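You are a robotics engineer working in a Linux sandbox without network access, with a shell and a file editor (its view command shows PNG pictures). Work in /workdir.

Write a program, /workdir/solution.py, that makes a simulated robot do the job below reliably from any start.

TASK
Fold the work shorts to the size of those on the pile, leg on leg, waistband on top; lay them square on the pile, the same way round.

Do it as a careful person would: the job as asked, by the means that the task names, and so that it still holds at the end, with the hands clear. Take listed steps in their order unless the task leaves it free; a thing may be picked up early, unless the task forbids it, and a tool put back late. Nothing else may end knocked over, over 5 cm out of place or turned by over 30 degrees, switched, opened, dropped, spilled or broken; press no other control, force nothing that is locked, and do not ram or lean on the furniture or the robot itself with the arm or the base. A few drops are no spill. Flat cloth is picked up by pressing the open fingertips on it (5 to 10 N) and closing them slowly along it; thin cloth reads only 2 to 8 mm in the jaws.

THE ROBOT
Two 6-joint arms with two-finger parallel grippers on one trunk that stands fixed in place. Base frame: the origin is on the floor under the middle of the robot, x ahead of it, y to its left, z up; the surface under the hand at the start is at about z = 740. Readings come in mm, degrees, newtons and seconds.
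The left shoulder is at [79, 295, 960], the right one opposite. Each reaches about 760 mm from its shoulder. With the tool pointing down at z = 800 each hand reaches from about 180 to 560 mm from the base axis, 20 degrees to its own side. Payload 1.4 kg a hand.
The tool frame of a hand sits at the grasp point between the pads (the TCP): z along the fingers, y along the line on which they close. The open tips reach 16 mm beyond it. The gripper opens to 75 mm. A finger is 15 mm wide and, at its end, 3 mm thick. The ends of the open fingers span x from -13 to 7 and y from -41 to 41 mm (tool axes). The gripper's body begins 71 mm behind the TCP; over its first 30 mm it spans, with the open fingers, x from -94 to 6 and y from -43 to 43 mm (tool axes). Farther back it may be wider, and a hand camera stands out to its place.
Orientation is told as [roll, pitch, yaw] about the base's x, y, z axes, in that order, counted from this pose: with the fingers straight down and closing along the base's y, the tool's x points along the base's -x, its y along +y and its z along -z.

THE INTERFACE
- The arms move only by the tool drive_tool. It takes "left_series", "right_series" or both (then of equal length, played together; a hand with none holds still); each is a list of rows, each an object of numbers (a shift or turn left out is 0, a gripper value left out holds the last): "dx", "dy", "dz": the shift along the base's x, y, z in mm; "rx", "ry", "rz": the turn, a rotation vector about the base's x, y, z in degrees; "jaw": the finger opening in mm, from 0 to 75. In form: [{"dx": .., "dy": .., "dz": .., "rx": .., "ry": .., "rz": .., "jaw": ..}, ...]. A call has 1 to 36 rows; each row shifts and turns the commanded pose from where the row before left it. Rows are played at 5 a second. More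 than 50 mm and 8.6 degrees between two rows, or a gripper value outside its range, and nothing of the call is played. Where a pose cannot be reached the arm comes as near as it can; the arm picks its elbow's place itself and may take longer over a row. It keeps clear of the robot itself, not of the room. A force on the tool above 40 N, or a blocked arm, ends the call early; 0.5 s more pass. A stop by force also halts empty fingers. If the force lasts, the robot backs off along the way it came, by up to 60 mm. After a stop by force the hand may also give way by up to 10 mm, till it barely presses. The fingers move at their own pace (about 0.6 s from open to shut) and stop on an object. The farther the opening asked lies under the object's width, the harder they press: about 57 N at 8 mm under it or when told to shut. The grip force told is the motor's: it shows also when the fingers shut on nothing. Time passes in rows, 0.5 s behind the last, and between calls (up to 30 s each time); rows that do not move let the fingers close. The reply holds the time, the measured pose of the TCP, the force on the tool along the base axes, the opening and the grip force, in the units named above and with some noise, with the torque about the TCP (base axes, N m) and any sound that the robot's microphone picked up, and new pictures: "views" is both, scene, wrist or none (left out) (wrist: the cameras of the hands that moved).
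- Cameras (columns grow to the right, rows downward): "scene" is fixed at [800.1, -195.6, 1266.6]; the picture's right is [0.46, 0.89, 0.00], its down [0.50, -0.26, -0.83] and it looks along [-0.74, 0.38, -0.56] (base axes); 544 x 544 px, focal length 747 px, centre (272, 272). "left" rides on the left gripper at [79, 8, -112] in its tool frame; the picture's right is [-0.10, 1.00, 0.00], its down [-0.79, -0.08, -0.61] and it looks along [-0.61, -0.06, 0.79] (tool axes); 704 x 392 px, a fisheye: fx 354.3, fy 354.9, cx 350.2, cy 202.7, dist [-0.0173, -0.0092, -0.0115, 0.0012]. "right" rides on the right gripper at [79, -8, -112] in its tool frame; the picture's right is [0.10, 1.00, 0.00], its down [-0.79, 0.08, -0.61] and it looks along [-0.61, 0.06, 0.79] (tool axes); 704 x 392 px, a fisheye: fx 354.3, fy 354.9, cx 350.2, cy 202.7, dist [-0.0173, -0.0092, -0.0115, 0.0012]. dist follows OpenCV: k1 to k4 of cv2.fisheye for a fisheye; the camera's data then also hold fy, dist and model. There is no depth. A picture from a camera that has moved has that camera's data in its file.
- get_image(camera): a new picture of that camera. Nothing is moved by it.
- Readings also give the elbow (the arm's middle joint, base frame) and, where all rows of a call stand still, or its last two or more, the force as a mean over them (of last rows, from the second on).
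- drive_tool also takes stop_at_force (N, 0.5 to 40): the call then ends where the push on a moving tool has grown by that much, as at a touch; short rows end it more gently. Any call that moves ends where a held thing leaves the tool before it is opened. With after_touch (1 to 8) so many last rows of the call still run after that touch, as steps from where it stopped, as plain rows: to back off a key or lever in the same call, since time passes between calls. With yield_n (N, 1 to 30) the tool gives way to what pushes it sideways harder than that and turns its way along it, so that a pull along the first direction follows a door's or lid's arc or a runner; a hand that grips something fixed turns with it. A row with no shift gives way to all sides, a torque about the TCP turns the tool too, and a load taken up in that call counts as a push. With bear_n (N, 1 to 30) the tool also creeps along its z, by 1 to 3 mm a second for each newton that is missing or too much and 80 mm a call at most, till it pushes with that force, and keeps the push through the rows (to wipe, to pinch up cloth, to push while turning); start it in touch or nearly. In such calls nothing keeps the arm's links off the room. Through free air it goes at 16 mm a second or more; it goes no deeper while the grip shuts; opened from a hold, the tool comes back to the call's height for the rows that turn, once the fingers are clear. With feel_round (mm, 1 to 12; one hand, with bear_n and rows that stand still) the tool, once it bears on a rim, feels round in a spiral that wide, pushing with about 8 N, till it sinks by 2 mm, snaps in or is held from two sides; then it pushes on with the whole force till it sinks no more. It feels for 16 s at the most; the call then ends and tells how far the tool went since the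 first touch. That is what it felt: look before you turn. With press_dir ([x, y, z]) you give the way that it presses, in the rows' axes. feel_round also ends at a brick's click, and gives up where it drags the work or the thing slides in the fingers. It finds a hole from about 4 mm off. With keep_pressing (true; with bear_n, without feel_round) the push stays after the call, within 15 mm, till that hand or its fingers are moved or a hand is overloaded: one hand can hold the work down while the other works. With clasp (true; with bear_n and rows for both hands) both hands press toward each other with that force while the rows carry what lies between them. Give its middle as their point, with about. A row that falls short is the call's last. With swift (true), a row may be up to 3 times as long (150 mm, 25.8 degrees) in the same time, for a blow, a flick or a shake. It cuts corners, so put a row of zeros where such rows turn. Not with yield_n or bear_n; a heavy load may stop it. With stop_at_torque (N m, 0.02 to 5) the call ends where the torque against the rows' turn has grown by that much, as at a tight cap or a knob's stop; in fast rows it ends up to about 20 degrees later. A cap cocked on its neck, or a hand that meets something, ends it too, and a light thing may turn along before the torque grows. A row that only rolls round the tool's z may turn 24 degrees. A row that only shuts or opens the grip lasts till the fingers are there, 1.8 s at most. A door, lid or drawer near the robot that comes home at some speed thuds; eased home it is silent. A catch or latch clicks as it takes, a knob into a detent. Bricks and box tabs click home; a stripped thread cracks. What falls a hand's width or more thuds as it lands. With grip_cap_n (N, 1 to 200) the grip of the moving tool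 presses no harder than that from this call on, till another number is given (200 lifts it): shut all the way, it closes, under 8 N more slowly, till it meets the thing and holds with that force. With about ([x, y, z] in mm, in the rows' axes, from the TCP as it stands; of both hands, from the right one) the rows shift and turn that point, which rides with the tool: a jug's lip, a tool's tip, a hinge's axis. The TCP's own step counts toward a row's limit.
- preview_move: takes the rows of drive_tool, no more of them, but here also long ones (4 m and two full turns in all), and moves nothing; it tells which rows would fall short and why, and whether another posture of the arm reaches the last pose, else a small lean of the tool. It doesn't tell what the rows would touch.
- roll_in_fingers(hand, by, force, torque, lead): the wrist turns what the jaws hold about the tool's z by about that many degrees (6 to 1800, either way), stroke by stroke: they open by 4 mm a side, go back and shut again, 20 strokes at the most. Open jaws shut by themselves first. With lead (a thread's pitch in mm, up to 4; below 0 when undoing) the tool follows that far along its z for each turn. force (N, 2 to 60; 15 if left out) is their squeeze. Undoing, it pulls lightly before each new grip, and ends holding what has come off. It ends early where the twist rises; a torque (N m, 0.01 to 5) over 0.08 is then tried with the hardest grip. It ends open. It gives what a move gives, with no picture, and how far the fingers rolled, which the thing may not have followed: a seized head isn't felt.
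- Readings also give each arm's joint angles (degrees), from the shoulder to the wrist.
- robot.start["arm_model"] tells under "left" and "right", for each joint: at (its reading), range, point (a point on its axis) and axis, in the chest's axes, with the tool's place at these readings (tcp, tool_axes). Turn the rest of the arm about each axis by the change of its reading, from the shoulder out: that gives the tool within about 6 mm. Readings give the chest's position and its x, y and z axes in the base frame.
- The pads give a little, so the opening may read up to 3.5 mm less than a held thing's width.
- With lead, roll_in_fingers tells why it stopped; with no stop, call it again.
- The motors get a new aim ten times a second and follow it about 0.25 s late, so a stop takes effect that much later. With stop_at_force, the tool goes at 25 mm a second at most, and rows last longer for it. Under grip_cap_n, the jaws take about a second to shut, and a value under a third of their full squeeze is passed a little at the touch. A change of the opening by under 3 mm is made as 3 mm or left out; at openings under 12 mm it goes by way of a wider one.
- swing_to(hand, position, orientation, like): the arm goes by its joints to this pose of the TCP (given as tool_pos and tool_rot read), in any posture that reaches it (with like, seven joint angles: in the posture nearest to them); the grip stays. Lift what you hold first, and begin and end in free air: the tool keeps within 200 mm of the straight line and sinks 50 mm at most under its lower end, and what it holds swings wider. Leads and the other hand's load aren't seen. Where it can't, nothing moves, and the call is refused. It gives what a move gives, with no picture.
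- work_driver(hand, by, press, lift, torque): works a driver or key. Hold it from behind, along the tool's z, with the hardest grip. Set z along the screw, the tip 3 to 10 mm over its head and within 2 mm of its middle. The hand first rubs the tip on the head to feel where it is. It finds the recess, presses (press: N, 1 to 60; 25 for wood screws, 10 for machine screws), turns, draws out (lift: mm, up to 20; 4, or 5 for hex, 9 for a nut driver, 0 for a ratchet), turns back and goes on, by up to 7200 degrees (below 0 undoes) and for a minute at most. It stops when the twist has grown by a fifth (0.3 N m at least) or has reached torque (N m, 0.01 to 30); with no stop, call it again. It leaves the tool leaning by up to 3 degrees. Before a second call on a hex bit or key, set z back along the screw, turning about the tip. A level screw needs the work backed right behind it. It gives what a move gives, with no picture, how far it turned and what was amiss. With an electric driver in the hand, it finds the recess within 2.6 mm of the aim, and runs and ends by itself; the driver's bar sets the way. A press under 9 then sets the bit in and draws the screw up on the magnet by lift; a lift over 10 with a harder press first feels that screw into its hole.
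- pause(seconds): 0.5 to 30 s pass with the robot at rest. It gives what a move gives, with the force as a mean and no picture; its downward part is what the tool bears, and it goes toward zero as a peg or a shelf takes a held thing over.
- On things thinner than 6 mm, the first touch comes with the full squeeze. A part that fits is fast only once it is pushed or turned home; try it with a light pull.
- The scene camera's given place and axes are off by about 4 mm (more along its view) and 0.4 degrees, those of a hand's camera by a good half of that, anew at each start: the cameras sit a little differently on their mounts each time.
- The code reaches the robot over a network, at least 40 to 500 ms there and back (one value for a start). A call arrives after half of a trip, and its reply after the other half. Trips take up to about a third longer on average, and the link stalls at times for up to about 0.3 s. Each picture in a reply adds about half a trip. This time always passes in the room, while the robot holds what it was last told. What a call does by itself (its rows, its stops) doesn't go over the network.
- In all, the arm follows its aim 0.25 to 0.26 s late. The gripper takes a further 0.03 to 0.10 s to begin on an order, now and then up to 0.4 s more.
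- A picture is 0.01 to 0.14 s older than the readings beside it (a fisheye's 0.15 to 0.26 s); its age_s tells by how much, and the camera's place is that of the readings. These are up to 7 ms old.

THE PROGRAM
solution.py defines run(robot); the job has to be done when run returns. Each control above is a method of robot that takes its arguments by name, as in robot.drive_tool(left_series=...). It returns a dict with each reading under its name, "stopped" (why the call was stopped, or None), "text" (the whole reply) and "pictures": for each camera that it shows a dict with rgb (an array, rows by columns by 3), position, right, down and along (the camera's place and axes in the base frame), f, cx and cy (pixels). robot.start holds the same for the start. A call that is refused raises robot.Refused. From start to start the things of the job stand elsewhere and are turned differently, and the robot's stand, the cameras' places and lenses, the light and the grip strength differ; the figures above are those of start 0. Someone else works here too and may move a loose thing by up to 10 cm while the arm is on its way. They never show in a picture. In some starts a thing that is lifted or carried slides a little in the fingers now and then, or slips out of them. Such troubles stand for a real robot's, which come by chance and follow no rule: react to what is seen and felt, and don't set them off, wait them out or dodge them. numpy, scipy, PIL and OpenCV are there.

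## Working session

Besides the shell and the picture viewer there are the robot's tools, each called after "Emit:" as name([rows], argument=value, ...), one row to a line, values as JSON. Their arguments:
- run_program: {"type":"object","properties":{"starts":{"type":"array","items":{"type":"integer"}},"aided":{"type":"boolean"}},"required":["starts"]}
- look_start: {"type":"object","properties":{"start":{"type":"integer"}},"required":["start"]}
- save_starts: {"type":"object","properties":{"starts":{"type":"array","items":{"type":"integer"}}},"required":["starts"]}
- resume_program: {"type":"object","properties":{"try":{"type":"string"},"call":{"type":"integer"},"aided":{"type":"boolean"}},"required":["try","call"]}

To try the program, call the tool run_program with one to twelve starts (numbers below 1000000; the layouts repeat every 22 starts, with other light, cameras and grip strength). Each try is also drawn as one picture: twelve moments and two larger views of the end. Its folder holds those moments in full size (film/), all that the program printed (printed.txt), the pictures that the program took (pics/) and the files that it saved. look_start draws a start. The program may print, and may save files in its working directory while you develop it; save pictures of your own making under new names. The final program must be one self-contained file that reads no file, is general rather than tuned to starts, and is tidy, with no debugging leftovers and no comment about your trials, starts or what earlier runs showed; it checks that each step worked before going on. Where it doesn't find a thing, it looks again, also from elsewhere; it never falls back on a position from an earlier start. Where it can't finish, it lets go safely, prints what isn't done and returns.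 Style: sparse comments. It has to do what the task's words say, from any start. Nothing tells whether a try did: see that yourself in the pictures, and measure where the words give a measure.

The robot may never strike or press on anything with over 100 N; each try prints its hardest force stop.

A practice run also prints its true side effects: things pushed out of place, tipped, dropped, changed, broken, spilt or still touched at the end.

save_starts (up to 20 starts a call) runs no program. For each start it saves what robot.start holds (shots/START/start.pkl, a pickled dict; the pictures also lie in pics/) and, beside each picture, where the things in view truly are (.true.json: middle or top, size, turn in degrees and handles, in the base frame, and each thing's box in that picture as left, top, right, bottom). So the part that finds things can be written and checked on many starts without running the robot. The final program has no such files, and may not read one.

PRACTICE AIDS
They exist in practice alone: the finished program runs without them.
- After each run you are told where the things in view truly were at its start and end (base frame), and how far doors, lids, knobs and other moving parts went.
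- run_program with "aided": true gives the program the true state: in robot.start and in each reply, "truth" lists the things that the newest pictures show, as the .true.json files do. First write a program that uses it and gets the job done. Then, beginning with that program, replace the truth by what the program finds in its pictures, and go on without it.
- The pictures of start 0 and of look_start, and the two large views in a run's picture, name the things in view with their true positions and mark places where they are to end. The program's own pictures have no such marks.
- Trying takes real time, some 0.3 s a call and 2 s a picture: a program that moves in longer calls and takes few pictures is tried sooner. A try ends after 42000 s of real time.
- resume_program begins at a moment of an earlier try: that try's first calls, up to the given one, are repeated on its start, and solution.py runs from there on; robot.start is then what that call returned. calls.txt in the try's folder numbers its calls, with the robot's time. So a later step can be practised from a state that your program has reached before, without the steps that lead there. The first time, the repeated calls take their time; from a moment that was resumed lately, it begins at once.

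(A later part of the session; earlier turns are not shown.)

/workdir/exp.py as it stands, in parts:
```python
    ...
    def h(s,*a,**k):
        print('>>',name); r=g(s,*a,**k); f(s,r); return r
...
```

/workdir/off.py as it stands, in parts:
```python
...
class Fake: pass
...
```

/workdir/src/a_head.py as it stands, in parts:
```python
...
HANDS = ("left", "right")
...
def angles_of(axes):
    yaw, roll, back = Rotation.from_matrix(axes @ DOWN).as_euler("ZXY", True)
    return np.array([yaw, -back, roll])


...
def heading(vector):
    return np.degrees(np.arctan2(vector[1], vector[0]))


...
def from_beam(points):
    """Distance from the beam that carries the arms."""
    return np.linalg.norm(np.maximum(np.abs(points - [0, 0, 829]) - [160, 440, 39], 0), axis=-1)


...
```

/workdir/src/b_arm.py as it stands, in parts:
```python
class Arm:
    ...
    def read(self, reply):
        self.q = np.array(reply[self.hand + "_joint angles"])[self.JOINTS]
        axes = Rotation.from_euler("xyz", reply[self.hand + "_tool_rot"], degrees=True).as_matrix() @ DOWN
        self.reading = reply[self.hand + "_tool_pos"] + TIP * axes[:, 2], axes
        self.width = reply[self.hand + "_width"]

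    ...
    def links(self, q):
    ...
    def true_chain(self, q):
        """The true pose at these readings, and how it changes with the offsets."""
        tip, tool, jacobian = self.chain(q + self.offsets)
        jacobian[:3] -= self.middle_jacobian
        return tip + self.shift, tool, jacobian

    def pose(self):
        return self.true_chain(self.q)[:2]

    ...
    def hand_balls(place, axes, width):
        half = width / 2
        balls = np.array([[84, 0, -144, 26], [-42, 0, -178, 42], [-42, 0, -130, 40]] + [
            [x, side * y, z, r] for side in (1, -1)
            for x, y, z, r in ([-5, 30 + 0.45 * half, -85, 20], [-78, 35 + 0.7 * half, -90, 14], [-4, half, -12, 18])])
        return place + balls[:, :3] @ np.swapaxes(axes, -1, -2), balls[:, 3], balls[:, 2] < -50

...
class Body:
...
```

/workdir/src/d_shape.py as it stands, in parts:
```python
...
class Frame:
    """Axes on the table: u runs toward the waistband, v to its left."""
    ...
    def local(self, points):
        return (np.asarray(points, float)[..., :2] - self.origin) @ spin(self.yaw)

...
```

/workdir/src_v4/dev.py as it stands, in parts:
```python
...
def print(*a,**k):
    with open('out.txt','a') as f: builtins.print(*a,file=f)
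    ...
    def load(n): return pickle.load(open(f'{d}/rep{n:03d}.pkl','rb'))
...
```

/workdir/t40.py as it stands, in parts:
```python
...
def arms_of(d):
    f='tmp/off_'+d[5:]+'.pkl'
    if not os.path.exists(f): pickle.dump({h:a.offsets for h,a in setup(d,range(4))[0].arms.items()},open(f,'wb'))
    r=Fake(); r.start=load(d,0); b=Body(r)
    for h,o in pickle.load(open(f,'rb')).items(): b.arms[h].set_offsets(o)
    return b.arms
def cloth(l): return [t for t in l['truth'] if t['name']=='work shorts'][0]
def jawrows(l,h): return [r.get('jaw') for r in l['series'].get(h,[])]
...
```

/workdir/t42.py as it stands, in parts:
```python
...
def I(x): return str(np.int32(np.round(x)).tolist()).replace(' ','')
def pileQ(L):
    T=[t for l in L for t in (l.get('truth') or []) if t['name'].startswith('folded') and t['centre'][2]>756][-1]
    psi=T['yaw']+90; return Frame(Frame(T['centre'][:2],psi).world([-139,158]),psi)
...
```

```bash
cd /workdir && cat > t43.py <<'E'
exec(open('t42.py').read().split("if __name__=='__main__':\n for")[0])
for d in sys.argv[1:]:
    L=pickle.load(open(d+'/log.pkl','rb')); A=arms_of(d)
    ks=[i for i,l in enumerate(L) if jawrows(l,'left')==[20,35]]
    if not ks: continue
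    k=ks[0]; e=[i for i,l in enumerate(L) if jawrows(l,'right')==[20,35]][0]; Q=pileQ(L); out=[]
    for i in (k-4,k-3,k-2,k-1,e-1):
        l=L[i]
        for a in A.values(): a.read(l)
        g={h:A[h].true_chain(l['st'][h][0])[0] for h in HANDS}
        F=Frame(g['left'][:2],heading(g['left']-g['right'])-90) if i<k else Q
        s=''.join(h[0].upper()+I(np.r_[F.local(A[h].pose()[0])-F.local(g[h]),A[h].pose()[0][2]-g[h][2]]) for h in (HANDS if i<k else ['right']))
        t=cloth(l); out.append(s+' n'+I(F.local(t['neck'])))
    print(d[14:],' | '.join(out))
E
python3 t43.py runs/021_* runs/022_*
```

```text
132 L[-4,-4,12]R[-2,1,5] n[80,6] | L[-2,-4,-6]R[8,3,7] n[195,5] | L[8,-4,15]R[0,4,0] n[241,14] | L[4,-3,5]R[0,5,1] n[236,28] | R[0,4,1] n[275,1]
133 L[-1,1,8]R[2,14,3] n[93,-19] | L[-1,-5,29]R[5,7,10] n[133,26] | L[1,-3,12]R[3,8,5] n[220,32] | L[-1,-1,-2]R[4,16,-7] n[210,57] | R[6,17,-10] n[275,2]
135 L[-2,1,11]R[-1,3,10] n[111,-44] | L[-1,0,-6]R[3,3,-10] n[175,20] | L[9,-4,14]R[5,4,4] n[236,27] | L[3,0,0]R[3,16,-5] n[228,52] | R[3,3,2] n[267,10]
137 L[-8,0,6]R[-4,3,2] n[32,32] | L[-3,-3,12]R[1,3,-6] n[164,26] | L[8,-3,10]R[3,3,3] n[239,21] | L[5,-1,5]R[5,7,-4] n[231,36] | R[6,11,-7] n[282,4]
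141 L[1,1,8]R[3,11,10] n[103,-3] | L[2,-2,15]R[4,7,-7] n[139,44] | L[14,0,1]R[8,9,8] n[232,36] | L[1,-1,3]R[0,15,-5] n[203,66] | R[3,9,-7] n[249,21]
142 L[-4,2,8]R[-4,5,4] n[103,-4] | L[-1,-2,21]R[1,3,5] n[137,46] | L[6,-1,12]R[6,5,7] n[232,41] | L[-8,-8,13]R[-2,6,-2] n[224,34] | R[-2,7,-2] n[270,11]
144 L[-5,2,1]R[-3,5,-5] n[65,5] | L[-1,1,-16]R[-2,10,-16] n[165,22] | L[7,1,-1]R[2,11,-10] n[231,22] | L[10,4,-10]R[2,15,-11] n[221,33] | R[0,4,-9] n[263,-9]
146 L[-1,1,13]R[2,9,9] n[81,-8] | L[3,-1,17]R[4,7,12] n[151,22] | L[11,-2,7]R[9,9,8] n[240,9] | L[1,-1,7]R[1,2,4] n[234,7] | R[0,2,5] n[274,-12]
147 L[-5,-3,10]R[-2,6,7] n[78,-16] | L[-1,-5,17]R[-1,5,-5] n[160,30] | L[7,-6,22]R[2,6,3] n[231,25] | L[-1,0,-6]R[-1,17,-4] n[222,40] | R[1,-1,2] n[261,-15]
148 L[-5,1,9]R[-5,4,5] n[81,4] | L[0,-3,-2]R[-1,5,-4] n[156,37] | L[9,-2,13]R[1,6,3] n[235,33] | L[2,2,-9]R[0,12,-3] n[221,51] | R[0,3,2] n[271,-10]
149 L[-6,-1,11]R[-2,3,7] n[84,-1] | L[-3,-3,14]R[2,3,-4] n[167,28] | L[7,-6,18]R[5,5,-3] n[236,29] | L[-2,-7,16]R[-5,5,-2] n[236,23] | R[-2,4,1] n[277,3]
150 L[-6,-2,12]R[0,10,8] n[93,20] | L[-6,-2,6]R[7,6,11] n[121,58] | L[8,-1,9]R[5,7,5] n[224,54] | L[-3,-3,1]R[3,16,-4] n[208,64] | R[2,4,1] n[257,-1]
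156 L[-4,-1,6]R[-4,5,4] n[83,-1] | L[-1,-5,3]R[0,4,-4] n[173,20] | L[5,-1,11]R[2,4,4] n[245,15] | L[1,4,-12]R[1,11,-2] n[231,38] | R[1,1,3] n[256,8]
157 L[-2,0,1]R[-1,6,6] n[85,6] | L[0,-3,14]R[2,1,-6] n[143,42] | L[10,-1,5]R[5,4,-1] n[232,36] | L[5,1,2]R[2,12,-3] n[221,53] | R[2,6,-5] n[263,6]
158 L[-3,3,2]R[-2,5,5] n[81,1] | L[0,1,8]R[2,4,-6] n[148,38] | L[12,-3,12]R[5,2,4] n[228,33] | L[1,-1,12]R[2,5,-1] n[217,57] | R[0,6,-1] n[264,22]
161 L[-3,-1,8]R[-2,4,7] n[91,-35] | L[-3,-4,19]R[3,3,-3] n[147,29] | L[13,-4,10]R[7,6,2] n[235,25] | L[0,-5,7]R[-1,5,2] n[224,21] | R[-1,5,2] n[270,-7]
163 L[-3,1,5]R[-1,5,10] n[89,0] | L[0,-2,16]R[2,3,-2] n[139,47] | L[6,0,3]R[5,3,8] n[231,39] | L[0,-5,14]R[2,10,-2] n[211,66] | R[-3,7,-2] n[223,34]
164 L[-1,2,0]R[-1,-1,7] n[95,12] | L[1,0,12]R[5,-1,-2] n[144,50] | L[9,-1,12]R[7,3,-6] n[222,53] | L[-3,-2,10]R[0,1,2] n[206,69] | R[-1,1,2] n[257,38]
165 L[0,0,4]R[2,5,5] n[99,-23] | L[4,0,-11]R[4,1,2] n[163,28] | L[9,-1,8]R[6,-1,8] n[224,42] | L[0,0,0]R[5,7,-6] n[213,66] | R[7,9,-8] n[279,13]
173 L[-7,0,6]R[-4,4,10] n[76,8] | L[-1,-1,9]R[-1,-1,-7] n[156,49] | L[11,-4,14]R[4,0,5] n[231,38] | L[-3,-4,8]R[0,3,3] n[227,43] | R[0,2,3] n[272,13]
174 L[-4,0,8]R[1,4,5] n[78,28] | L[-4,-4,20]R[3,1,10] n[102,53] | L[10,-1,4]R[7,3,-2] n[213,48] | L[0,-2,-4]R[3,11,-2] n[203,68] | R[3,7,-5] n[243,31]
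175 L[-3,1,8]R[-2,3,5] n[85,-6] | L[1,-1,0]R[2,1,-5] n[140,44] | L[3,2,6]R[4,1,5] n[228,38] | L[-3,0,7]R[5,9,-3] n[213,68] | R[5,14,-5] n[280,25]
```

```bash
cd /workdir && cat > t44.py <<'E'
exec(open('t42.py').read().split("if __name__=='__main__':\n for")[0])
for n,d in enumerate(sys.argv[1:]):
    L=pickle.load(open(d+'/log.pkl','rb')); A=arms_of(d)
    ks=[i for i,l in enumerate(L) if jawrows(l,'left')==[20,35]]
    if not ks: continue
    if n==0:
        for t in L[-2]['truth']: print(t)
    k=ks[0]; e=[i for i,l in enumerate(L) if jawrows(l,'right')==[20,35]][0]; Q=pileQ(L); out=[]
    if e-k<4: continue
    for i in range(k+1,e):
        l=L[i]; a=A['right']; a.read(l); t=cloth(l); R=Q.local(a.pose()[0]); N=Q.local(t['neck']); H=Q.local(np.array(t['own_corners'])[:2].mean(0))
        out.append(f"R{I(R)}n{I(np.r_[N,t['neck'][2]])} {np.linalg.norm(N-R):.0f}/{heading(N-R):.1f}/{heading(H-R):.0f}")
    print(d[14:],' '.join(out))
E
python3 t44.py runs/021_* runs/022_* runs/020_*; python3 - <<'E'
import pickle
s=pickle.load(open('/workdir/shots/0/start.pkl','rb')); print(s['arm_model']['left']['range'])
E
```

```text
{'name': 'work shorts', 'centre': [324.0, -421.0, 781.0], 'corners': [[184.0, -552.0, 774.0], [381.0, -599.0, 781.0], [490.0, -312.0, 778.0], [242.0, -270.0, 795.0]], 'top_z': 804.0, 'own_corners': [[381.0, -599.0, 781.0], [344.0, -609.0, 773.0], [467.0, -500.0, 792.0], [453.0, -490.0, 775.0]], 'lies_open': 0.32, 'neck': [490.0, -312.0, 778.0]}
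{'name': 'folded work shorts', 'centre': [331.0, -448.0, 764.0], 'size': [317.0, 278.0, 16.0], 'yaw': -99.0, 'tilt': 0, 'foot_top_z': [756.0, 772.0]}
{'name': 'folded work shorts', 'centre': [337.0, -443.0, 748.0], 'size': [317.0, 278.0, 16.0], 'yaw': -102.0, 'tilt': 0, 'foot_top_z': [740.0, 756.0]}
133 R[149,-111]n[379,136,749] 338/47.0/-22 R[119,-159]n[337,96,747] 336/49.5/-18 R[91,-194]n[302,65,744] 334/51.0/-16 R[58,-220]n[285,36,767] 342/48.3/-19 R[29,-240]n[275,2,782] 345/44.5/-22
135 R[70,-195]n[307,53,746] 343/46.2/-16 R[65,-226]n[284,40,754] 345/50.5/-12 R[57,-238]n[276,32,763] 348/50.9/-11 R[44,-244]n[273,21,772] 351/49.2/-13 R[33,-251]n[267,10,780] 350/48.1/-14
137 R[97,-187]n[327,74,742] 348/48.7/-18 R[76,-207]n[309,53,741] 349/48.1/-18 R[59,-222]n[298,35,747] 351/47.1/-19 R[43,-234]n[293,22,764] 358/45.7/-19 R[26,-249]n[282,4,775] 360/44.8/-21
141 R[84,-137]n[314,117,745] 342/47.9/-16 R[85,-202]n[262,86,743] 338/58.3/-5 R[84,-254]n[235,49,752] 340/63.5/-1 R[57,-252]n[243,39,765] 345/57.4/-8 R[31,-252]n[249,21,776] 350/51.4/-13
144 R[87,-202]n[295,49,742] 327/50.5/-25 R[74,-222]n[287,31,751] 331/50.0/-24 R[61,-233]n[284,19,767] 336/48.4/-25 R[47,-245]n[275,5,774] 338/47.8/-26 R[35,-257]n[263,-9,775] 337/47.4/-26
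147 R[57,-208]n[308,29,752] 345/43.2/-21 R[49,-238]n[286,18,777] 350/47.1/-17 R[41,-249]n[278,9,783] 351/47.4/-16 R[30,-256]n[270,-2,784] 349/46.5/-17 R[17,-267]n[261,-15,784] 350/45.8/-17
148 R[92,-186]n[333,65,751] 348/46.1/-19 R[74,-211]n[309,48,750] 349/47.7/-17 R[55,-230]n[297,29,769] 355/47.0/-17 R[36,-247]n[282,8,790] 354/46.1/-18 R[19,-260]n[271,-10,791] 355/44.8/-18
150 R[50,-198]n[304,32,742] 342/42.2/-23 R[49,-235]n[274,31,761] 349/49.9/-15 R[47,-261]n[256,22,776] 352/53.5/-12 R[30,-256]n[257,11,779] 351/49.7/-16 R[16,-256]n[257,-1,781] 351/46.6/-19
156 R[94,-172]n[332,63,742] 335/44.6/-22 R[76,-196]n[305,46,741] 333/46.6/-18 R[60,-212]n[289,35,749] 337/47.1/-17 R[42,-230]n[272,24,767] 343/47.8/-17 R[25,-248]n[256,8,776] 345/47.9/-17
157 R[53,-194]n[302,38,742] 340/43.0/-22 R[55,-231]n[274,31,749] 342/50.1/-15 R[54,-255]n[259,26,766] 348/53.8/-11 R[34,-250]n[262,16,775] 351/49.4/-16 R[21,-249]n[263,6,779] 351/46.5/-18
163 R[57,-148]n[295,102,744] 344/46.4/-17 R[59,-207]n[247,76,742] 340/56.4/-7 R[63,-257]n[217,45,747] 340/62.9/-2 R[51,-262]n[221,38,755] 344/60.5/-4 R[40,-261]n[223,34,762] 347/58.1/-7
165 R[130,-127]n[364,122,753] 342/46.8/-23 R[109,-166]n[335,91,754] 343/48.7/-20 R[85,-193]n[311,66,752] 344/49.0/-19 R[58,-217]n[287,37,754] 342/48.0/-20 R[31,-235]n[279,13,780] 351/45.0/-22
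174 R[58,-191]n[286,61,743] 340/47.8/-21 R[59,-227]n[252,50,743] 337/55.1/-14 R[57,-242]n[244,44,744] 341/56.8/-11 R[42,-244]n[243,37,753] 346/54.4/-15 R[28,-244]n[243,31,763] 349/51.9/-18
175 R[74,-187]n[309,65,752] 344/46.9/-22 R[66,-202]n[297,54,751] 345/47.9/-19 R[56,-216]n[284,40,751] 343/48.3/-19 R[42,-219]n[285,32,758] 349/45.9/-20 R[34,-228]n[280,25,771] 353/45.8/-20
111 R[148,-101]n[347,154,750] 324/52.0/-21 R[119,-152]n[307,112,751] 324/54.6/-16 R[91,-186]n[278,80,747] 325/54.9/-15 R[58,-213]n[254,45,750] 324/52.8/-17 R[28,-238]n[242,19,776] 335/50.2/-20
113 R[71,-198]n[307,54,745] 346/47.0/-17 R[66,-225]n[287,39,747] 344/49.9/-14 R[58,-240]n[280,31,760] 350/50.7/-13 R[47,-245]n[277,22,770] 353/49.3/-15 R[35,-253]n[272,10,779] 354/48.1/-16
115 R[86,-194]n[263,53,743] 304/54.5/-20 R[73,-213]n[251,41,752] 310/54.8/-20 R[59,-220]n[247,31,759] 314/53.2/-22 R[47,-224]n[246,24,768] 319/51.3/-23 R[37,-238]n[239,10,782] 319/50.8/-24
116 R[104,-187]n[332,70,750] 343/48.4/-16 R[86,-205]n[318,52,749] 346/47.9/-15 R[66,-221]n[304,36,757] 350/47.2/-15 R[47,-238]n[289,20,782] 354/46.9/-15 R[28,-257]n[269,-1,789] 352/46.7/-15
119 R[93,-137]n[319,116,743] 339/48.1/-21 R[93,-200]n[273,81,742] 334/57.5/-12 R[92,-256]n[249,36,743] 331/61.8/-6 R[65,-254]n[256,29,759] 342/56.0/-12 R[39,-255]n[260,13,773] 347/50.4/-18
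130 R[74,-206]n[302,57,748] 348/49.1/-17 R[65,-236]n[281,37,761] 348/51.6/-15 R[59,-249]n[277,30,774] 354/52.0/-14 R[46,-255]n[273,17,787] 354/50.1/-16 R[34,-264]n[267,4,789] 355/48.9/-17
[[-148.0, 173.0], [-88.0, 118.0], [0.0, 0.0], [2.0, 175.0], [-88.0, 88.0], [2.0, 178.0], [-118.0, 118.0]]
```

```bash
cd /workdir && cat > t45.py <<'E'
exec(open('t42.py').read().split("if __name__=='__main__':\n for")[0])
import re
rows=[]
for n,d in enumerate(sys.argv[1:]):
    if not os.path.exists(d+'/log.pkl'): continue
    L=pickle.load(open(d+'/log.pkl','rb')); r=Fake(); r.start=load(d,0); A=Body(r).arms
    for i,l in enumerate(L):
        for h in l['series']:
            a=A[h]; p,R=a.links(l['st'][h][1])[:2]; c,rad,_=a.hand_balls(p,R,l[h+'_width']); fb=from_beam(c)-rad
            bad=f'{h} hand out of reach' in l['text']
            if fb.min()<3 or bad: rows.append((fb.min(),d[5:],i+1,h,fb.argmin(),I(c[fb.argmin()]),I(p),I(angles_of(R)),len(l['series'][h]),re.findall(r'\(row.*',l['text'])[:1] if bad else ''))
for r in sorted(rows,key=lambda r:r[0]):
    if r[-1] or r[0]<0: print(round(r[0],1),*r[1:])
E
python3 t45.py runs/02[0-2]_*; grep -h '!!' runs/02*/out.txt | cut -c1-220 | sort | uniq -c; grep -hE '^#.*gap [0-9]+ .' runs/02*/out.txt | cut -c1-200
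```

```text
-26.0 021_start144 37 right 0 [159,107,865] [224,109,712] [-2,-7,2] 3 ["(row 1: the arm would meet the robot's body; short by 13.0 mm and 2.0 degrees)"]
-24.6 021_start144 22 right 0 [161,95,865] [232,102,715] [-1,-5,3] 3 ["(row 1: the arm would meet the robot's body; short by 6.0 mm and 1.0 degrees)"]
-22.9 022_start166 22 right 0 [163,73,867] [228,80,714] [0,-7,3] 3 ["(row 1: the arm would meet the robot's body; short by 3.0 mm and 1.0 degrees)"]
-19.5 021_start144 26 right 0 [160,90,875] [233,98,725] [-1,-5,3] 3 ["(row 1: the arm would meet the robot's body; short by 9.0 mm and 1.0 degrees)"]
-11.6 021_start144 25 right 0 [160,96,882] [232,112,733] [0,-5,6] 4 ["(row 3: the arm would meet the robot's body; short by 4.0 mm and 0.0 degrees)"]
-10.7 022_start174 22 right 0 [174,-33,875] [243,-31,723] [2,-6,0] 3 
-10.7 022_start174 23 right 0 [174,-33,875] [243,-31,723] [2,-6,0] 5 
-10.2 022_start161 21 right 0 [175,-33,873] [245,-30,722] [3,-5,0] 3 
-10.2 022_start161 22 right 0 [175,-33,873] [245,-30,722] [3,-5,0] 5 
-8.8 021_start144 21 right 0 [164,101,885] [234,118,734] [-1,-6,7] 3 
-7.7 022_start166 21 right 0 [165,78,886] [227,93,732] [0,-8,6] 4 
-7.7 021_start146 21 right 0 [178,-13,869] [251,-20,719] [-2,-4,-2] 3 
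-7.7 021_start146 22 right 0 [178,-13,869] [251,-20,719] [-2,-4,-2] 5 
-7.6 022_start158 22 right 0 [177,-32,874] [247,-35,722] [0,-6,-1] 3 
-7.6 022_start158 23 right 0 [177,-32,874] [247,-35,722] [0,-6,-1] 5 
-6.6 020_start110 21 right 0 [179,72,864] [254,62,715] [0,-4,-4] 3 
-6.6 020_start110 22 right 0 [179,72,864] [254,62,715] [0,-4,-4] 5 
-6.1 020_start113 22 right 0 [178,-26,876] [249,-21,725] [4,-5,0] 3 
-6.1 020_start113 23 right 0 [178,-26,876] [249,-21,725] [4,-5,0] 5 
-5.8 022_start165 24 right 0 [180,9,868] [252,-5,718] [-2,-5,-4] 3 
-5.8 022_start165 25 right 0 [180,9,868] [252,-5,718] [-2,-5,-4] 5 
-5.7 021_start132 22 right 0 [180,76,867] [255,66,718] [0,-4,-4] 3 
-5.7 021_start132 23 right 0 [180,76,867] [255,66,718] [0,-4,-4] 5 
-5.5 020_start124 21 right 0 [179,-18,874] [251,-25,724] [-1,-5,-2] 3 
-5.5 020_start124 22 right 0 [179,-18,874] [251,-25,724] [-1,-5,-2] 5 
-5.2 021_start144 36 right 0 [167,114,888] [228,128,733] [-4,-9,7] 3 ["(row 3: the arm would meet the robot's body; short by 9.0 mm and 1.0 degrees)"]
-2.5 022_start161 20 right 0 [176,-31,885] [244,-24,733] [3,-6,1] 4 
-2.3 021_start137 21 right 0 [182,-17,877] [247,-18,724] [0,-7,0] 3 
-2.3 021_start137 22 right 0 [182,-17,877] [247,-18,724] [0,-7,0] 5 
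-2.1 021_start146 20 right 0 [180,-10,882] [250,-14,731] [-2,-5,0] 3 
-2.0 022_start174 21 right 0 [175,-31,887] [242,-24,734] [2,-6,2] 4 
-1.9 022_start175 22 right 0 [184,-40,872] [256,-40,722] [6,-5,-3] 3 
-1.9 022_start175 23 right 0 [184,-40,872] [256,-40,722] [6,-5,-3] 5 
-1.4 020_start110 20 right 0 [181,76,881] [254,70,731] [0,-4,-2] 4 
-1.2 022_start157 22 right 0 [184,-39,875] [247,-34,721] [6,-8,-1] 3 
-1.2 022_start157 23 right 0 [184,-39,875] [247,-34,721] [6,-8,-1] 5 
-1.1 022_start163 36 right 0 [185,38,869] [252,38,716] [1,-7,-1] 3 
-1.1 022_start163 37 right 0 [185,38,869] [252,38,716] [1,-7,-1] 5 
-1.0 020_start115 21 right 0 [182,-20,879] [247,-22,726] [0,-7,0] 3 
-1.0 020_start115 22 right 0 [182,-20,879] [247,-22,726] [0,-7,0] 5 
-0.8 022_start165 23 right 0 [181,11,882] [251,1,731] [-2,-5,-3] 4 
-0.3 022_start158 21 right 0 [179,-29,886] [246,-29,733] [0,-6,0] 4 
-0.2 021_start144 53 right 0 [162,125,894] [252,152,756] [22,4,-3] 2 
-0.1 021_start135 22 right 0 [184,-25,877] [249,-20,723] [4,-7,0] 3 
-0.1 021_start135 23 right 0 [184,-25,877] [249,-20,723] [4,-7,0] 5 
-0.1 021_start147 22 right 0 [186,-14,873] [254,-26,721] [-2,-6,-3] 3 
-0.1 021_start147 23 right 0 [186,-14,873] [254,-26,721] [-2,-6,-3] 5 
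4.2 021_start144 51 right 0 [159,135,898] [248,168,761] [22,4,-1] 12 ["(row 12: the arm would meet the robot's body; short by 4.0 mm and 0.0 degrees)"]
32.6 020_start124 54 left 1 [233,-272,883] [333,-405,808] [-103,49,60] 20 ["(row 11: the arm would meet the robot's body; short by 3.0 mm and 5.0 degrees)"]
32.6 020_start124 55 left 1 [233,-272,883] [333,-405,808] [-103,49,60] 10 ["(row 1: the arm would meet the robot's body; short by 13.0 mm and 7.0 degrees)"]
32.6 020_start124 56 left 1 [233,-272,883] [333,-405,808] [-103,49,60] 9 ["(row 1: the arm would meet the robot's body; short by 21.0 mm and 6.0 degrees)"]
      1     !! left hand out of reach, approached as far as the arm can: row 1 (row 1: the arm would meet the robot's body; short by 13.0 mm and 7.0 degrees)
      1     !! left hand out of reach, approached as far as the arm can: row 1 (row 1: the arm would meet the robot's body; short by 21.0 mm and 6.0 degrees)
      1     !! left hand out of reach, approached as far as the arm can: row 11 (row 11: the arm would meet the robot's body; short by 3.0 mm and 5.0 degrees)
      1     !! right hand out of reach, approached as far as the arm can: row 1 (row 1: the arm would meet the robot's body; short by 13.0 mm and 2.0 degrees)
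      1     !! right hand out of reach, approached as far as the arm can: row 1 (row 1: the arm would meet the robot's body; short by 3.0 mm and 1.0 degrees)
      1     !! right hand out of reach, approached as far as the arm can: row 1 (row 1: the arm would meet the robot's body; short by 6.0 mm and 1.0 degrees)
      1     !! right hand out of reach, approached as far as the arm can: row 1 (row 1: the arm would meet the robot's body; short by 9.0 mm and 1.0 degrees)
      1     !! right hand out of reach, approached as far as the arm can: row 12 (row 12: the arm would meet the robot's body; short by 4.0 mm and 0.0 degrees)
      1     !! right hand out of reach, approached as far as the arm can: row 3 (row 3: the arm would meet the robot's body; short by 4.0 mm and 0.0 degrees)
      1     !! right hand out of reach, approached as far as the arm can: row 3 (row 3: the arm would meet the robot's body; short by 9.0 mm and 1.0 degrees)
#62 t 172.4 real 1184 rows 5 gap 115 stopped in row 3 (left hand): the held thing left the tool; the commanded pose is now the measured one
#63 t 174.7 real 1226 rows 4 gap 110 stopped in row 4 (right hand): the held thing left the tool; the commanded pose is now the measured one
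#48 t 127.7 real 963 rows 5 gap 103 stopped in row 3 (left hand): the held thing left the tool; the commanded pose is now the measured one
#49 t 129.8 real 1004 rows 4 gap 99 stopped in row 4 (right hand): the held thing left the tool; the commanded pose is now the measured one
#48 t 154.1 real 882 rows 5 gap 105 stopped in row 3 (right hand): the held thing left the tool; the commanded pose is now the measured one
#49 t 142.6 real 849 rows 5 gap 112 stopped in row 3 (right hand): the held thing left the tool; the commanded pose is now the measured one
#63 t 171.0 real 1447 rows 5 gap 121 stopped in row 2 (right hand): the held thing left the tool; the commanded pose is now the measured one
#49 t 140.9 real 1332 rows 5 gap 108 stopped in row 3 (right hand): the held thing left the tool; the commanded pose is now the measured one
#10 t 38.4 real 154 rows 5 gap 279 stopped in row 3 (left hand): the held thing left the tool; the commanded pose is now the measured one
```

```bash
cd /workdir && python3 - <<'E'
import pickle
L=pickle.load(open('runs/021_start144/log.pkl','rb'))
for i in (21,24,35): print(L[i]['text'][:700].split('left_tool_pos')[0],L[i]['series'],L[i]['t']-L[i-1]['t'],'\n')
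L=pickle.load(open('runs/020_start124/log.pkl','rb'))
for i in (53,): print(L[i]['text'][:900].split('left_tool_pos')[0],L[i]['t']-L[i-1]['t'],'\n')
E
grep -l "left the tool" runs/02*/out.txt; grep -A8 -B5 "left the tool" runs/022_start165/out.txt | cut -c1-200; grep GRIP runs/022_start165/out.txt
```

```text
t: 62.3
 {'right': [{'dx': -0.43463780720659395, 'dy': -4.767530687168527, 'dz': -6.571374209792879, 'rx': -1.1701432402928813, 'ry': -0.15683177168584936, 'rz': 0.04006309576683089}, {'dx': -0.4811061136289083, 'dy': -4.864985229435991, 'dz': -6.463856665407569, 'rx': -1.1705640064409406, 'ry': -0.15571132365979584, 'rz': 0.05214140253886185}, {'dx': -0.5264676100470356, 'dy': -4.959899921484862, 'dz': -6.354389024856912, 'rx': -1.1708842822120418, 'ry': -0.15441860685342074, 'rz': 0.06419400620767914}]} 0.7999999999999972 

t: 68.3
 {'right': [{'dx': -0.2249046663336307, 'dy': -1.704925319637482, 'dz': -21.11177762306488, 'rx': -0.7768637534852294, 'ry': 0.12056941502032759, 'rz': -0.04147516660699759}, {'dx': 0.13480910844221317, 'dy': -1.9619630394984076, 'dz': -10.451665911139136, 'rx': -0.5152002029595356, 'ry': -0.08229762808295958, 'rz': 0.00845359032733966}, {'dx': 0.08429632279661248, 'dy': -2.0489980134265737, 'dz': -10.412813317194855, 'rx': -0.5130014754819775, 'ry': -0.08304350583640573, 'rz': 0.01084171599759042}, {'dx': 0.03501991590128384, 'dy': -2.1336319745906285, 'dz': -10.372880408307264, 'rx': -0.5107276184723472, 'ry': -0.08381752439080713, 'rz': 0.013209198658719489}]} 1.2000000000000028 

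t: 101.5
 {'right': [{'dx': -0.43740273700404586, 'dy': -9.010540496312773, 'dz': -21.905168633430385, 'rx': -2.658936587058864, 'ry': -0.452062168836358, 'rz': -0.06469745112350633}, {'dx': -1.2896677612837646, 'dy': -4.254464856266955, 'dz': -10.454001836731065, 'rx': -0.8539745994929252, 'ry': 0.16001029746729953, 'rz': 0.008873212027475411}, {'dx': -1.0062665092905116, 'dy': -3.769996051774399, 'dz': -9.900050246744199, 'rx': -0.7490818912850671, 'ry': 0.09921315518966142, 'rz': 0.012871526178763066}]} 1.2000000000000028 

t: 178.3
 3.6000000000000227 

runs/020_start111/out.txt
runs/020_start115/out.txt
runs/021_start137/out.txt
runs/021_start142/out.txt
runs/022_start155/out.txt
runs/022_start158/out.txt
runs/022_start165/out.txt
    l [405.5 175.6 742. ] err[-2.2  0.6 -0. ][ 0.3  0.3 -0.2] F[-0.1, -0.6, 3.5] w44.9 g0.1
   T [[190, 247, 746], [190, -387, 746], [670, -269, 746], [669, 125, 750]] neck [670 -70 742] top 758.0 open 1.0
#9 t 35.5 real 98 rows 3 gap 279 
    l [405.5 175.6 740.5] err[-2.3  0.6 -1.5][ 0.3  0.2 -0.2] F[0.7, -0.5, 8.2] w44.9 g0.0
   T [[190, 248, 745], [190, -388, 745], [670, -269, 746], [669, 125, 750]] neck [670 -70 742] top 757.0 open 1.0
#10 t 38.4 real 154 rows 5 gap 279 stopped in row 3 (left hand): the held thing left the tool; the commanded pose is now the measured one
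    l [405.5 174.6 741.9] err[-2.3 -0.4 -0.1][-0.1  0.2 -0.2] F[0.1, -0.5, 3.6] w12.1 g0.1
   T [[197, 252, 743], [195, -380, 746], [664, -260, 747], [668, 133, 749]] neck [668 -64 742] top 757.0 open 1.0
#11 t 44.4 real 278 rows 1 gap 279 
    l [405.6 172.6 742.2] err[ 0.1 -2.   0.4][-0.4  0.  -0.1] F[1.2, -0.3, 2.7] w2.7 g9.7
   T [[197, 253, 742], [196, -377, 746], [662, -257, 748], [667, 135, 748]] neck [668 -62 742] top 757.0 open 0.99
#12 t 46.2 real 316 rows 4 gap 274 
    l [404.8 170.5 766.4] err[-0.7 -2.1 -5.9][-0.5  0.2 -0.1] F[-0.7, -0.5, -1.8] w2.7 g10.5
   T [[200, 254, 742], [196, -377, 746], [662, -257, 748], [667, 136, 748]] neck [668 -62 742] top 778.0 open 0.99
GRIP {'left': ([406.0, 173.0, 742.0], [0.0, -0.0, 0.0], 2.7)}
GRIP {'right': ([251.0, 11.0, 743.0], [-1.0, -6.0, 0.0], 3.1)}
GRIP {'left': ([635.0, 7.0, 744.0], [-1.0, 42.0, 0.0], 5.1)}
GRIP {'left': ([389.0, 188.0, 745.0], [-68.0, 46.0, 0.0], 2.3), 'right': ([456.0, -22.0, 744.0], [-68.0, -0.0, 0.0], 6.6)}
GRIP {'left': ([390.0, 172.0, 745.0], [-69.0, 46.0, 0.0], 5.9), 'right': ([447.0, -33.0, 742.0], [-69.0, -0.0, 0.0], 6.6)}
```

```bash
cd /workdir && python3 - <<'E'
import pickle
L=pickle.load(open('runs/021_start144/log.pkl','rb'))
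print(L[21]['text']); print([k for k in L[21]])
E
for s in 165 155; do echo == $s; awk '/>> find_pile/{f=1} f' runs/022_start$s/out.txt | sed -n '/>> pinch/,/GRIP/p' | head -32 | cut -c1-170; done; grep -h "GRIP.*left.*right" runs/02*/out.txt | sed 's/.*left.: (\(\[[^]]*\]\), \[[^]]*\], \([0-9.]*\)).*\], \([0-9.]*\))}/\2,\3/' | tr '\n' ' '
```

```text
t: 62.3
left_tool_pos: [516.3, 365.6, 934.1]
left_tool_rot: [-0.2, -30.9, -16.4]
left_contact_force: [-7.0, -1.5, -1.9]
left_ft_torque: [0.06, 0.02, 0.0]
left_width: 74.8
left_finger_force: 0.0
left_joint angles: [-10.9, 25.6, 0.0, 85.8, 40.7, 76.2, -23.9]
left_elbow: [191.0, 324.9, 1198.0]
right_tool_pos: [239.1, 120.8, 763.6]
right_tool_rot: [8.4, 5.0, 0.0]
right_contact_force: [0.8, 1.7, 3.4]
right_ft_torque: [-0.09, 0.08, 0.04]
right_width: 70.6
right_finger_force: 0.3
right_joint angles: [59.1, 53.9, 0.0, 77.8, 43.6, 81.5, 59.8]
right_elbow: [180.0, -99.9, 1116.0]
right hand out of reach, approached as far as the arm can: row 1 (row 1: the arm would meet the robot's body; short by 6.0 mm and 1.0 degrees)
right joints allow a turn about the tool's z of: [50.0, 0.0]
chest position: [-0.1, 0.1, 960.0]
chest axes: [[1.0, 0.0, 0.0], [0.0, 1.0, 0.0], [0.0, 0.0, 1.0]]
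['stopped', 'text', 't', 'left_tool_pos', 'left_tool_rot', 'left_contact_force', 'left_ft_torque', 'left_width', 'left_finger_force', 'left_joint angles', 'left_elbow', 'right_tool_pos', 'right_tool_rot', 'right_contact_force', 'right_ft_torque', 'right_width', 'right_finger_force', 'right_joint angles', 'right_elbow', 'right hand out of reach, approached as far as the arm can', "right joints allow a turn about the tool's z of", 'chest position', 'chest axes', 'truth', 'st', 'series', 'o']
== 165
>> pinch
#47 t 163.0 real 1291 rows 2 gap 124 
    l [371.2 188.7 758.7] err[-8.5  2.7 -3.2][0.5 1.4 0.2] F[1.2, 1.5, 2.6] w74.5 g0.0
    r [454.3 -23.9 763.5] err[-1.  -1.5  1.5][ 0.3 -0.1 -0.9] F[0.5, -0.1, 1.2] w74.5 g0.0
   T [[284, -141, 747], [297, -162, 756], [663, 153, 782], [672, 144, 750]] neck [603 301 756] top 782.0 open 0.48
#48 t 164.2 real 1312 rows 1 gap 122 
    l [376.8 187.7 759.3] err[-2.9  1.6 -2.6][0.  0.2 0.1] F[-3.1, 0.8, 2.1] w74.5 g0.1
    r [454.3 -23.9 757.5] err[-1.  -1.5 -4.5][ 0.2  0.1 -0.8] F[-5.6, -3.6, 1.2] w74.5 g0.4
   T [[284, -141, 747], [297, -162, 756], [664, 152, 782], [672, 144, 750]] neck [603 301 756] top 782.0 open 0.48
#49 t 166.0 real 1347 rows 4 gap 121 
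    l [380.9 184.8 748. ] err[ 1.2 -1.2  4.1][-0.7 -0.6 -0.3] F[-1.8, 1.5, 7.6] w74.5 g0.1
    r [455.1 -23.8 745.4] err[-0.2 -1.4  1.4][ 0.4 -0.4 -0.8] F[-0.1, -0.1, 4.7] w74.5 g0.0
   T [[284, -141, 747], [298, -162, 756], [665, 150, 783], [672, 144, 750]] neck [603 301 755] top 783.0 open 0.48
#50 t 167.6 real 1376 rows 3 gap 122 
    l [381.1 185.3 745.8] err[ 1.4 -0.7  1.9][-0.5 -0.7 -0.1] F[-2.7, 3.0, 14.5] w74.5 g0.0
    r [455.5 -24.3 743.6] err[ 0.2 -1.9 -0.4][ 0.3 -0.6 -0.7] F[0.1, 0.0, 10.0] w74.5 g0.2
   T [[284, -141, 748], [298, -162, 756], [665, 150, 783], [672, 144, 750]] neck [603 301 755] top 783.0 open 0.48
#51 t 171.6 real 1451 rows 5 gap 114 
    l [389.3 187.8 744.8] err[9.6 1.8 0.8][ 0.5 -2.5  0.3] F[-0.3, 1.4, 11.6] w2.3 g45.6
    r [455.7 -22.  744.1] err[0.4 0.4 0.1][ 0.9 -0.5 -0.6] F[-1.2, -1.0, 11.6] w6.6 g37.7
   T [[321, -142, 749], [350, -160, 756], [645, 125, 789], [665, 128, 753]] neck [601 281 758] top 789.0 open 0.44
#52 t 173.7 real 1489 rows 4 gap 112 
    l [393.7 187.7 773.5] err[ 4.6 -0.  -1.2][ 0.  -0.7 -0.2] F[-0.7, -2.5, -3.1] w2.3 g45.7
    r [458.  -20.5 770.7] err[ 2.3  1.3 -3.4][ 1.3 -0.5 -0.6] F[0.6, 1.2, -2.3] w6.6 g36.0
   T [[325, -140, 749], [353, -158, 756], [643, 127, 788], [664, 129, 753]] neck [598 282 757] top 801.0 open 0.43
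GRIP {'left': ([389.0, 188.0, 745.0], [-68.0, 46.0, 0.0], 2.3), 'right': ([456.0, -22.0, 744.0], [-68.0, -0.0, 0.0], 6.6)}
>> pinch
#69 t 227.8 real 1796 rows 2 gap 115 
    l [376.5 175.1 757.7] err[-6.7  3.3 -4.2][0.6 1.6 0.4] F[1.3, 1.4, 1.2] w74.9 g0.1
    r [446.7 -30.9 761.1] err[-2.3 -1.5 -0.9][ 0.4 -0.  -0.5] F[0.3, -0.3, 0.6] w74.9 g0.0
   T [[306, -143, 749], [335, -163, 756], [649, 123, 785], [666, 124, 751]] neck [604 280 755] top 785.0 open 0.46
#70 t 229.0 real 1817 rows 1 gap 111 
== 155
>> pinch
#59 t 165.7 real 1353 rows 2 gap 123 
    l [392.5 195.6 760.2] err[-4.   1.5 -1.7][ 0.3  1.1 -0.1] F[0.1, 0.9, 2.7] w75.1 g0.1
    r [466.9 -14.4 764.2] err[-2.6 -0.7  2.1][-0.3  0.2 -0. ] F[0.6, 0.8, 1.7] w75.1 g0.0
   T [[281, 34, 742], [300, -146, 741], [679, 141, 752], [698, 178, 746]] neck [590 313 754] top 778.0 open 0.47
#60 t 166.5 real 1365 rows 1 gap 121 
    l [399.4 194.2 762.4] err[2.9 0.1 0.5][ 0.2 -0.5  0. ] F[0.0, -0.3, 1.7] w75.1 g0.1
    r [471.5 -12.8 763.9] err[2.  0.8 1.9][ 0.2 -0.7 -0.1] F[-5.4, -3.3, 1.5] w75.1 g0.0
   T [[281, 34, 742], [300, -145, 741], [679, 141, 752], [698, 178, 746]] neck [590 313 754] top 777.0 open 0.47
#61 t 167.8 real 1386 rows 4 gap 125 
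    l [388.3 194.7 744.3] err[-8.3  0.6  0.3][0.2 1.7 0.2] F[-3.0, 2.3, 8.4] w74.8 g0.2
    r [469.3 -13.1 750.4] err[-0.3  0.6  6.4][ 0.1 -0.6 -0.1] F[0.3, -0.2, 4.9] w75.1 g0.1
   T [[281, 34, 742], [300, -146, 741], [678, 140, 754], [698, 176, 746]] neck [589 312 754] top 776.0 open 0.47
#62 t 169.0 real 1407 rows 3 gap 124 
    l [387.7 195.6 743.2] err[-8.8  1.5 -0.8][0.5 1.9 0.3] F[-4.3, 1.9, 14.8] w74.8 g0.0
    r [468.4 -14.4 745.6] err[-1.2 -0.7  1.6][-0.3 -0.3 -0.2] F[-2.7, -1.7, 11.5] w74.8 g0.0
   T [[281, 33, 742], [300, -146, 741], [678, 139, 754], [698, 175, 747]] neck [589 311 754] top 776.0 open 0.47
#63 t 171.0 real 1447 rows 5 gap 121 stopped in row 2 (right hand): the held thing left the tool; the commanded pose is now the measured one
    l [392.1 197.2 743.9] err[-4.5  3.1 -0.1][0.1 0.9 0.6] F[-1.7, 1.5, 3.3] w38.1 g1.9
    r [464.5 -13.6 747.4] err[-5.   0.1  3.4][ 0.1  0.6 -0.2] F[0.8, 0.9, 4.1] w38.8 g0.0
   T [[286, 21, 741], [332, -159, 742], [671, 117, 755], [693, 152, 747]] neck [594 297 754] top 776.0 open 0.45
#64 t 172.3 real 1476 rows 1 gap 120 
    l [392.6 197.8 744.5] err[0.6 0.6 0.6][-0.  -0.1  0.1] F[-0.4, 0.3, 0.2] w0.0 g42.8
    r [464.9 -12.3 748.9] err[0.3 1.3 1.5][ 0.4 -0.  -0. ] F[2.6, 0.5, 2.5] w8.5 g40.7
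   T [[289, 18, 741], [350, -162, 745], [668, 109, 755], [691, 142, 747]] neck [596 291 754] top 780.0 open 0.44
#65 t 173.7 real 1502 rows 4 gap 116 
    l [397.3 198.6 775. ] err[4.7 0.8 0.6][ 0.1 -0.8  0.1] F[-0.8, -0.7, -2.2] w0.0 g43.4
    r [463.6 -11.9 770.7] err[-1.2  0.4 -8.2][-0.2  0.7  0.1] F[-0.1, 0.1, -3.4] w8.2 g39.4
   T [[291, 18, 741], [352, -162, 743], [667, 109, 755], [691, 142, 747]] neck [596 291 754] top 799.0 open 0.44
GRIP {'left': ([393.0, 198.0, 744.0], [-68.0, 46.0, 0.0], 0.0), 'right': ([465.0, -12.0, 749.0], [-68.0, -0.0, 0.0], 8.2)}
>> pinch
#81 t 221.3 real 1845 rows 2 gap 113 
8.1,8.4 12.6,14.0 8.7,9.0 7.3,7.0 13.2,14.1 7.9,9.9 7.7,7.4 6.8,6.8 6.6,7.3 7.8,8.4 6.8,7.3 8.3,9.9 5.9,6.7 8.2,7.5 6.8,7.8 6.4,8.7 7.2,6.0 7.3,8.4 7.5,8.1 5.7,8.3 7.8,6.0 7.0,9.0 7.5,6.9 7.0,10.3 7.0,8.8 0.0,8.2 3.7,3.7 9.2,8.0 8.5,6.5 8.6,8.4 6.0,7.8 7.9,7.9 8.7,4.2 2.3,6.6 5.9,6.6 6.1,9.0 10.6,6.9 6.0,8.1 
```

```bash
cd /workdir && cat > t46.py <<'E'
exec(open('t42.py').read().split("if __name__=='__main__':\n for")[0])
for n,d in enumerate(sys.argv[1:]):
    if not os.path.exists(d+'/log.pkl'): continue
    L=pickle.load(open(d+'/log.pkl','rb')); out=[]
    for i,l in enumerate(L[:-1]):
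        hs=[h for h in l['series'] if jawrows(l,h)[-1]==0]
        if hs: out.append(f"{l['t']-L[i-1]['t']:.1f}s"+('*' if l['stopped'] else '')+''.join(f" {h[0]}{l[h+'_width']}/{l[h+'_finger_force']:.0f}>{L[i+1][h+'_width']}/{L[i+1][h+'_finger_force']:.0f}" for h in hs))
    print(d[14:],' | '.join(out))
E
python3 t46.py runs/02[0-2]_*
```

```text
110 7.2s r8.9/23>8.9/22 | 7.9s r4.3/10>4.3/10 | 3.3s l7.0/49>6.8/49 | 3.6s l8.4/48>8.1/45 r8.4/53>8.4/53
111 2.4s l2.2/56>2.2/56 | 7.6s r6.0/20>4.8/56 | 7.2s r3.6/56>3.6/56 | 2.6s l6.6/56>6.4/56 | 3.0s* l13.2/5>12.6/2 r15.3/7>14.0/0 | 3.3s l9.0/52>8.7/50 r9.0/53>9.0/52
113 8.0s r8.3/27>8.3/26 | 2.9s r3.6/58>3.6/58 | 7.9s l7.3/14>7.0/11 | 7.8s l7.5/54>7.3/52 r7.0/21>7.0/21
115 2.4s r6.8/50>6.8/50 | 7.5s r3.6/50>3.6/50 | 7.8s l8.5/20>8.2/19 | 2.9s* l13.7/7>13.2/5 r14.5/8>14.1/6 | 2.6s l8.2/50>7.9/50 r10.7/47>9.9/44
116 3.2s r8.0/33>8.0/32 | 7.6s r4.5/11>4.2/11 | 7.6s l7.7/26>7.4/24 | 3.3s l8.0/51>7.7/49 r7.7/48>7.4/48
117 3.5s r6.8/53>6.8/52 | 7.7s r4.9/7>3.6/60 | 7.6s l6.1/20>4.9/60 | 8.0s l7.0/54>6.8/53 r7.0/10>6.8/10
119 7.1s l6.6/15>6.5/14 | 7.8s r5.2/7>5.1/6 | 7.2s r3.2/55>3.2/55 | 7.8s l7.0/11>6.5/7 | 12.2s l6.7/14>6.6/13 r7.3/15>7.3/15
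120 
124 8.0s r6.2/22>6.2/22 | 7.8s r4.8/7>4.5/6 | 8.0s l7.6/27>7.3/26 | 7.8s l8.4/27>7.8/24 r8.7/29>8.4/28
127 3.0s l2.1/56>2.1/55 | 8.0s r6.8/14>6.2/12 | 3.4s r3.4/56>3.4/57 | 8.2s l7.8/24>7.5/23 | 12.5s l7.8/38>6.8/31 r7.3/11>7.3/11
129 7.4s r6.6/18>6.2/16 | 7.6s r4.0/19>4.0/19 | 7.6s l8.8/26>8.6/25 | 7.8s l9.0/21>8.3/19 r10.2/47>9.9/47
130 7.9s r8.9/28>8.9/27 | 7.2s r4.4/9>4.4/8 | 8.2s l8.1/24>7.8/23 | 8.0s l6.3/37>5.9/37 r6.7/19>6.7/18
132 2.8s r7.8/44>7.5/42 | 3.3s r3.7/58>3.4/57 | 7.5s l8.5/15>8.2/14 | 2.0s l8.2/57>8.2/57 r7.5/57>7.5/57
133 3.2s l3.8/56>3.8/56 | 3.2s r5.1/51>5.1/51 | 7.9s r4.3/15>4.1/14 | 8.2s l7.8/21>7.8/21 | 3.4s l7.8/39>6.8/34 r8.1/47>7.8/44
135 2.6s r7.4/42>7.4/41 | 3.4s r3.7/48>3.7/49 | 3.0s l7.6/35>7.4/34 | 7.4s l6.7/39>6.4/37 r9.0/17>8.7/16
137 7.9s r8.4/6>4.8/42 | 3.4s r3.6/35>3.2/35 | 4.1s l5.2/50>5.2/50 | 3.1s* l18.0/2>8.4/51 r17.6/3>6.0/50 | 1.3s l8.4/51>7.2/50 r6.0/50>6.0/50
141 6.9s l7.0/20>3.1/55 | 7.6s r7.6/8>7.3/6 | 2.4s r3.6/55>3.4/54 | 3.2s l5.6/48>5.3/47 | 7.8s l7.6/40>7.3/39 r8.7/12>8.4/9
142 2.9s r7.0/48>6.7/46 | 7.3s r7.0/18>3.8/60 | 7.7s l8.7/11>8.4/9 | 2.6s* l17.4/3>7.5/54 r17.7/4>8.1/39 | 1.5s l7.5/54>7.5/52 r8.1/39>8.1/39
144 3.6s r7.3/36>7.3/35 | 3.4s r2.4/51>2.4/51 | 3.2s r3.6/45>3.6/45 | 2.8s l6.9/35>6.2/30 | 3.4s l6.0/36>5.7/34 r9.0/42>8.3/38
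146 2.6s r4.6/51>4.6/51 | 7.0s r6.0/7>3.3/58 | 2.2s l6.5/58>6.3/58 | 7.8s l8.6/41>7.8/37 r6.0/58>6.0/58
147 4.1s r7.6/40>7.4/39 | 3.4s r3.6/54>3.6/54 | 2.4s l5.8/42>5.6/40 | 3.5s l8.6/54>7.0/46 r9.4/54>9.0/54
148 3.4s r6.7/50>6.6/50 | 2.8s r3.7/47>3.7/47 | 7.8s l8.2/9>8.1/8 | 3.2s l7.6/44>7.5/44 r7.0/46>6.9/45
149 7.8s l3.8/56>3.8/56 | 3.5s r5.1/45>4.9/44 | 2.9s r3.5/52>3.5/52 | 3.0s l8.4/45>8.1/44 | 3.4s l7.3/49>7.0/48 r10.5/53>10.3/53
150 7.0s l2.5/13>2.5/13 | 7.5s r8.8/9>4.1/44 | 2.4s r3.8/53>3.6/54 | 2.2s l6.8/54>6.7/54 | 3.6s l7.4/32>7.0/31 r9.0/54>8.8/54
155 7.0s l2.7/7>2.7/7 | 7.5s r4.1/21>4.1/20 | 7.5s r8.8/14>8.2/10 | 2.8s l4.8/56>4.8/56 | 2.0s* l38.1/2>0.0/43 r38.8/0>8.5/41 | 1.3s l0.0/43>0.0/43 r8.5/41>8.2/39 | 8.1s l8.2/9>3.7/48 r4.1/42>3.7/41
156 7.6s r7.5/14>6.8/10 | 7.2s r6.2/6>3.5/50 | 7.8s l8.2/7>5.0/46 | 2.6s l9.5/50>9.2/50 r9.0/36>8.0/32
157 3.2s r7.0/46>7.0/44 | 3.6s r3.5/58>3.5/58 | 7.8s l8.8/10>8.8/9 | 3.4s l8.8/58>8.5/58 r6.8/36>6.5/36
158 2.6s r7.3/42>7.3/42 | 7.0s r3.5/53>3.5/53 | 3.2s l7.3/32>7.0/30 | 3.0s* l17.6/4>8.9/37 r19.7/0>8.4/41 | 1.6s l8.9/37>8.6/36 r8.4/41>8.4/41
161 2.9s r7.0/49>6.8/48 | 7.1s r5.2/8>3.5/60 | 3.2s l5.2/37>5.2/36 | 2.8s l6.2/36>6.0/35 r8.0/41>7.8/40
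163 8.0s l4.0/55>4.0/55 | 3.6s r5.0/56>5.0/55 | 2.6s r3.2/54>3.2/55 | 7.8s l9.0/16>8.6/14 | 3.9s l9.0/56>7.9/54 r7.9/55>7.9/53
164 3.1s r7.5/39>7.3/39 | 3.9s r3.2/60>3.2/60 | 7.7s l8.8/12>8.7/11 | 3.7s l9.4/60>8.7/56 r4.2/60>4.2/60
165 2.9s* l12.1/0>2.7/10 | 6.0s l2.7/10>2.7/10 | 7.9s r6.2/6>3.1/56 | 3.3s l5.1/46>5.1/45 | 4.0s l2.3/46>2.3/46 r6.6/38>6.6/36 | 3.6s l6.2/44>5.9/44 r7.0/42>6.6/40
166 3.5s r5.9/41>5.6/38 | 3.6s r3.1/46>3.1/45 | 7.8s l8.8/12>8.6/11
173 3.7s r4.3/50>3.8/50 | 3.3s r3.8/46>3.8/47 | 7.8s l8.3/6>5.2/46 | 4.1s l6.3/30>6.1/28 r9.2/50>9.0/50
174 3.4s r7.3/40>7.3/40 | 3.5s r3.6/53>3.6/53 | 3.2s l6.9/47>6.9/45 | 3.5s l11.2/51>10.6/47 r7.3/44>6.9/42
175 3.5s r4.9/43>4.9/41 | 7.7s r6.9/6>4.3/60 | 3.7s l4.9/60>4.8/60 | 3.9s l7.2/44>6.0/36 r8.5/60>8.1/58
```

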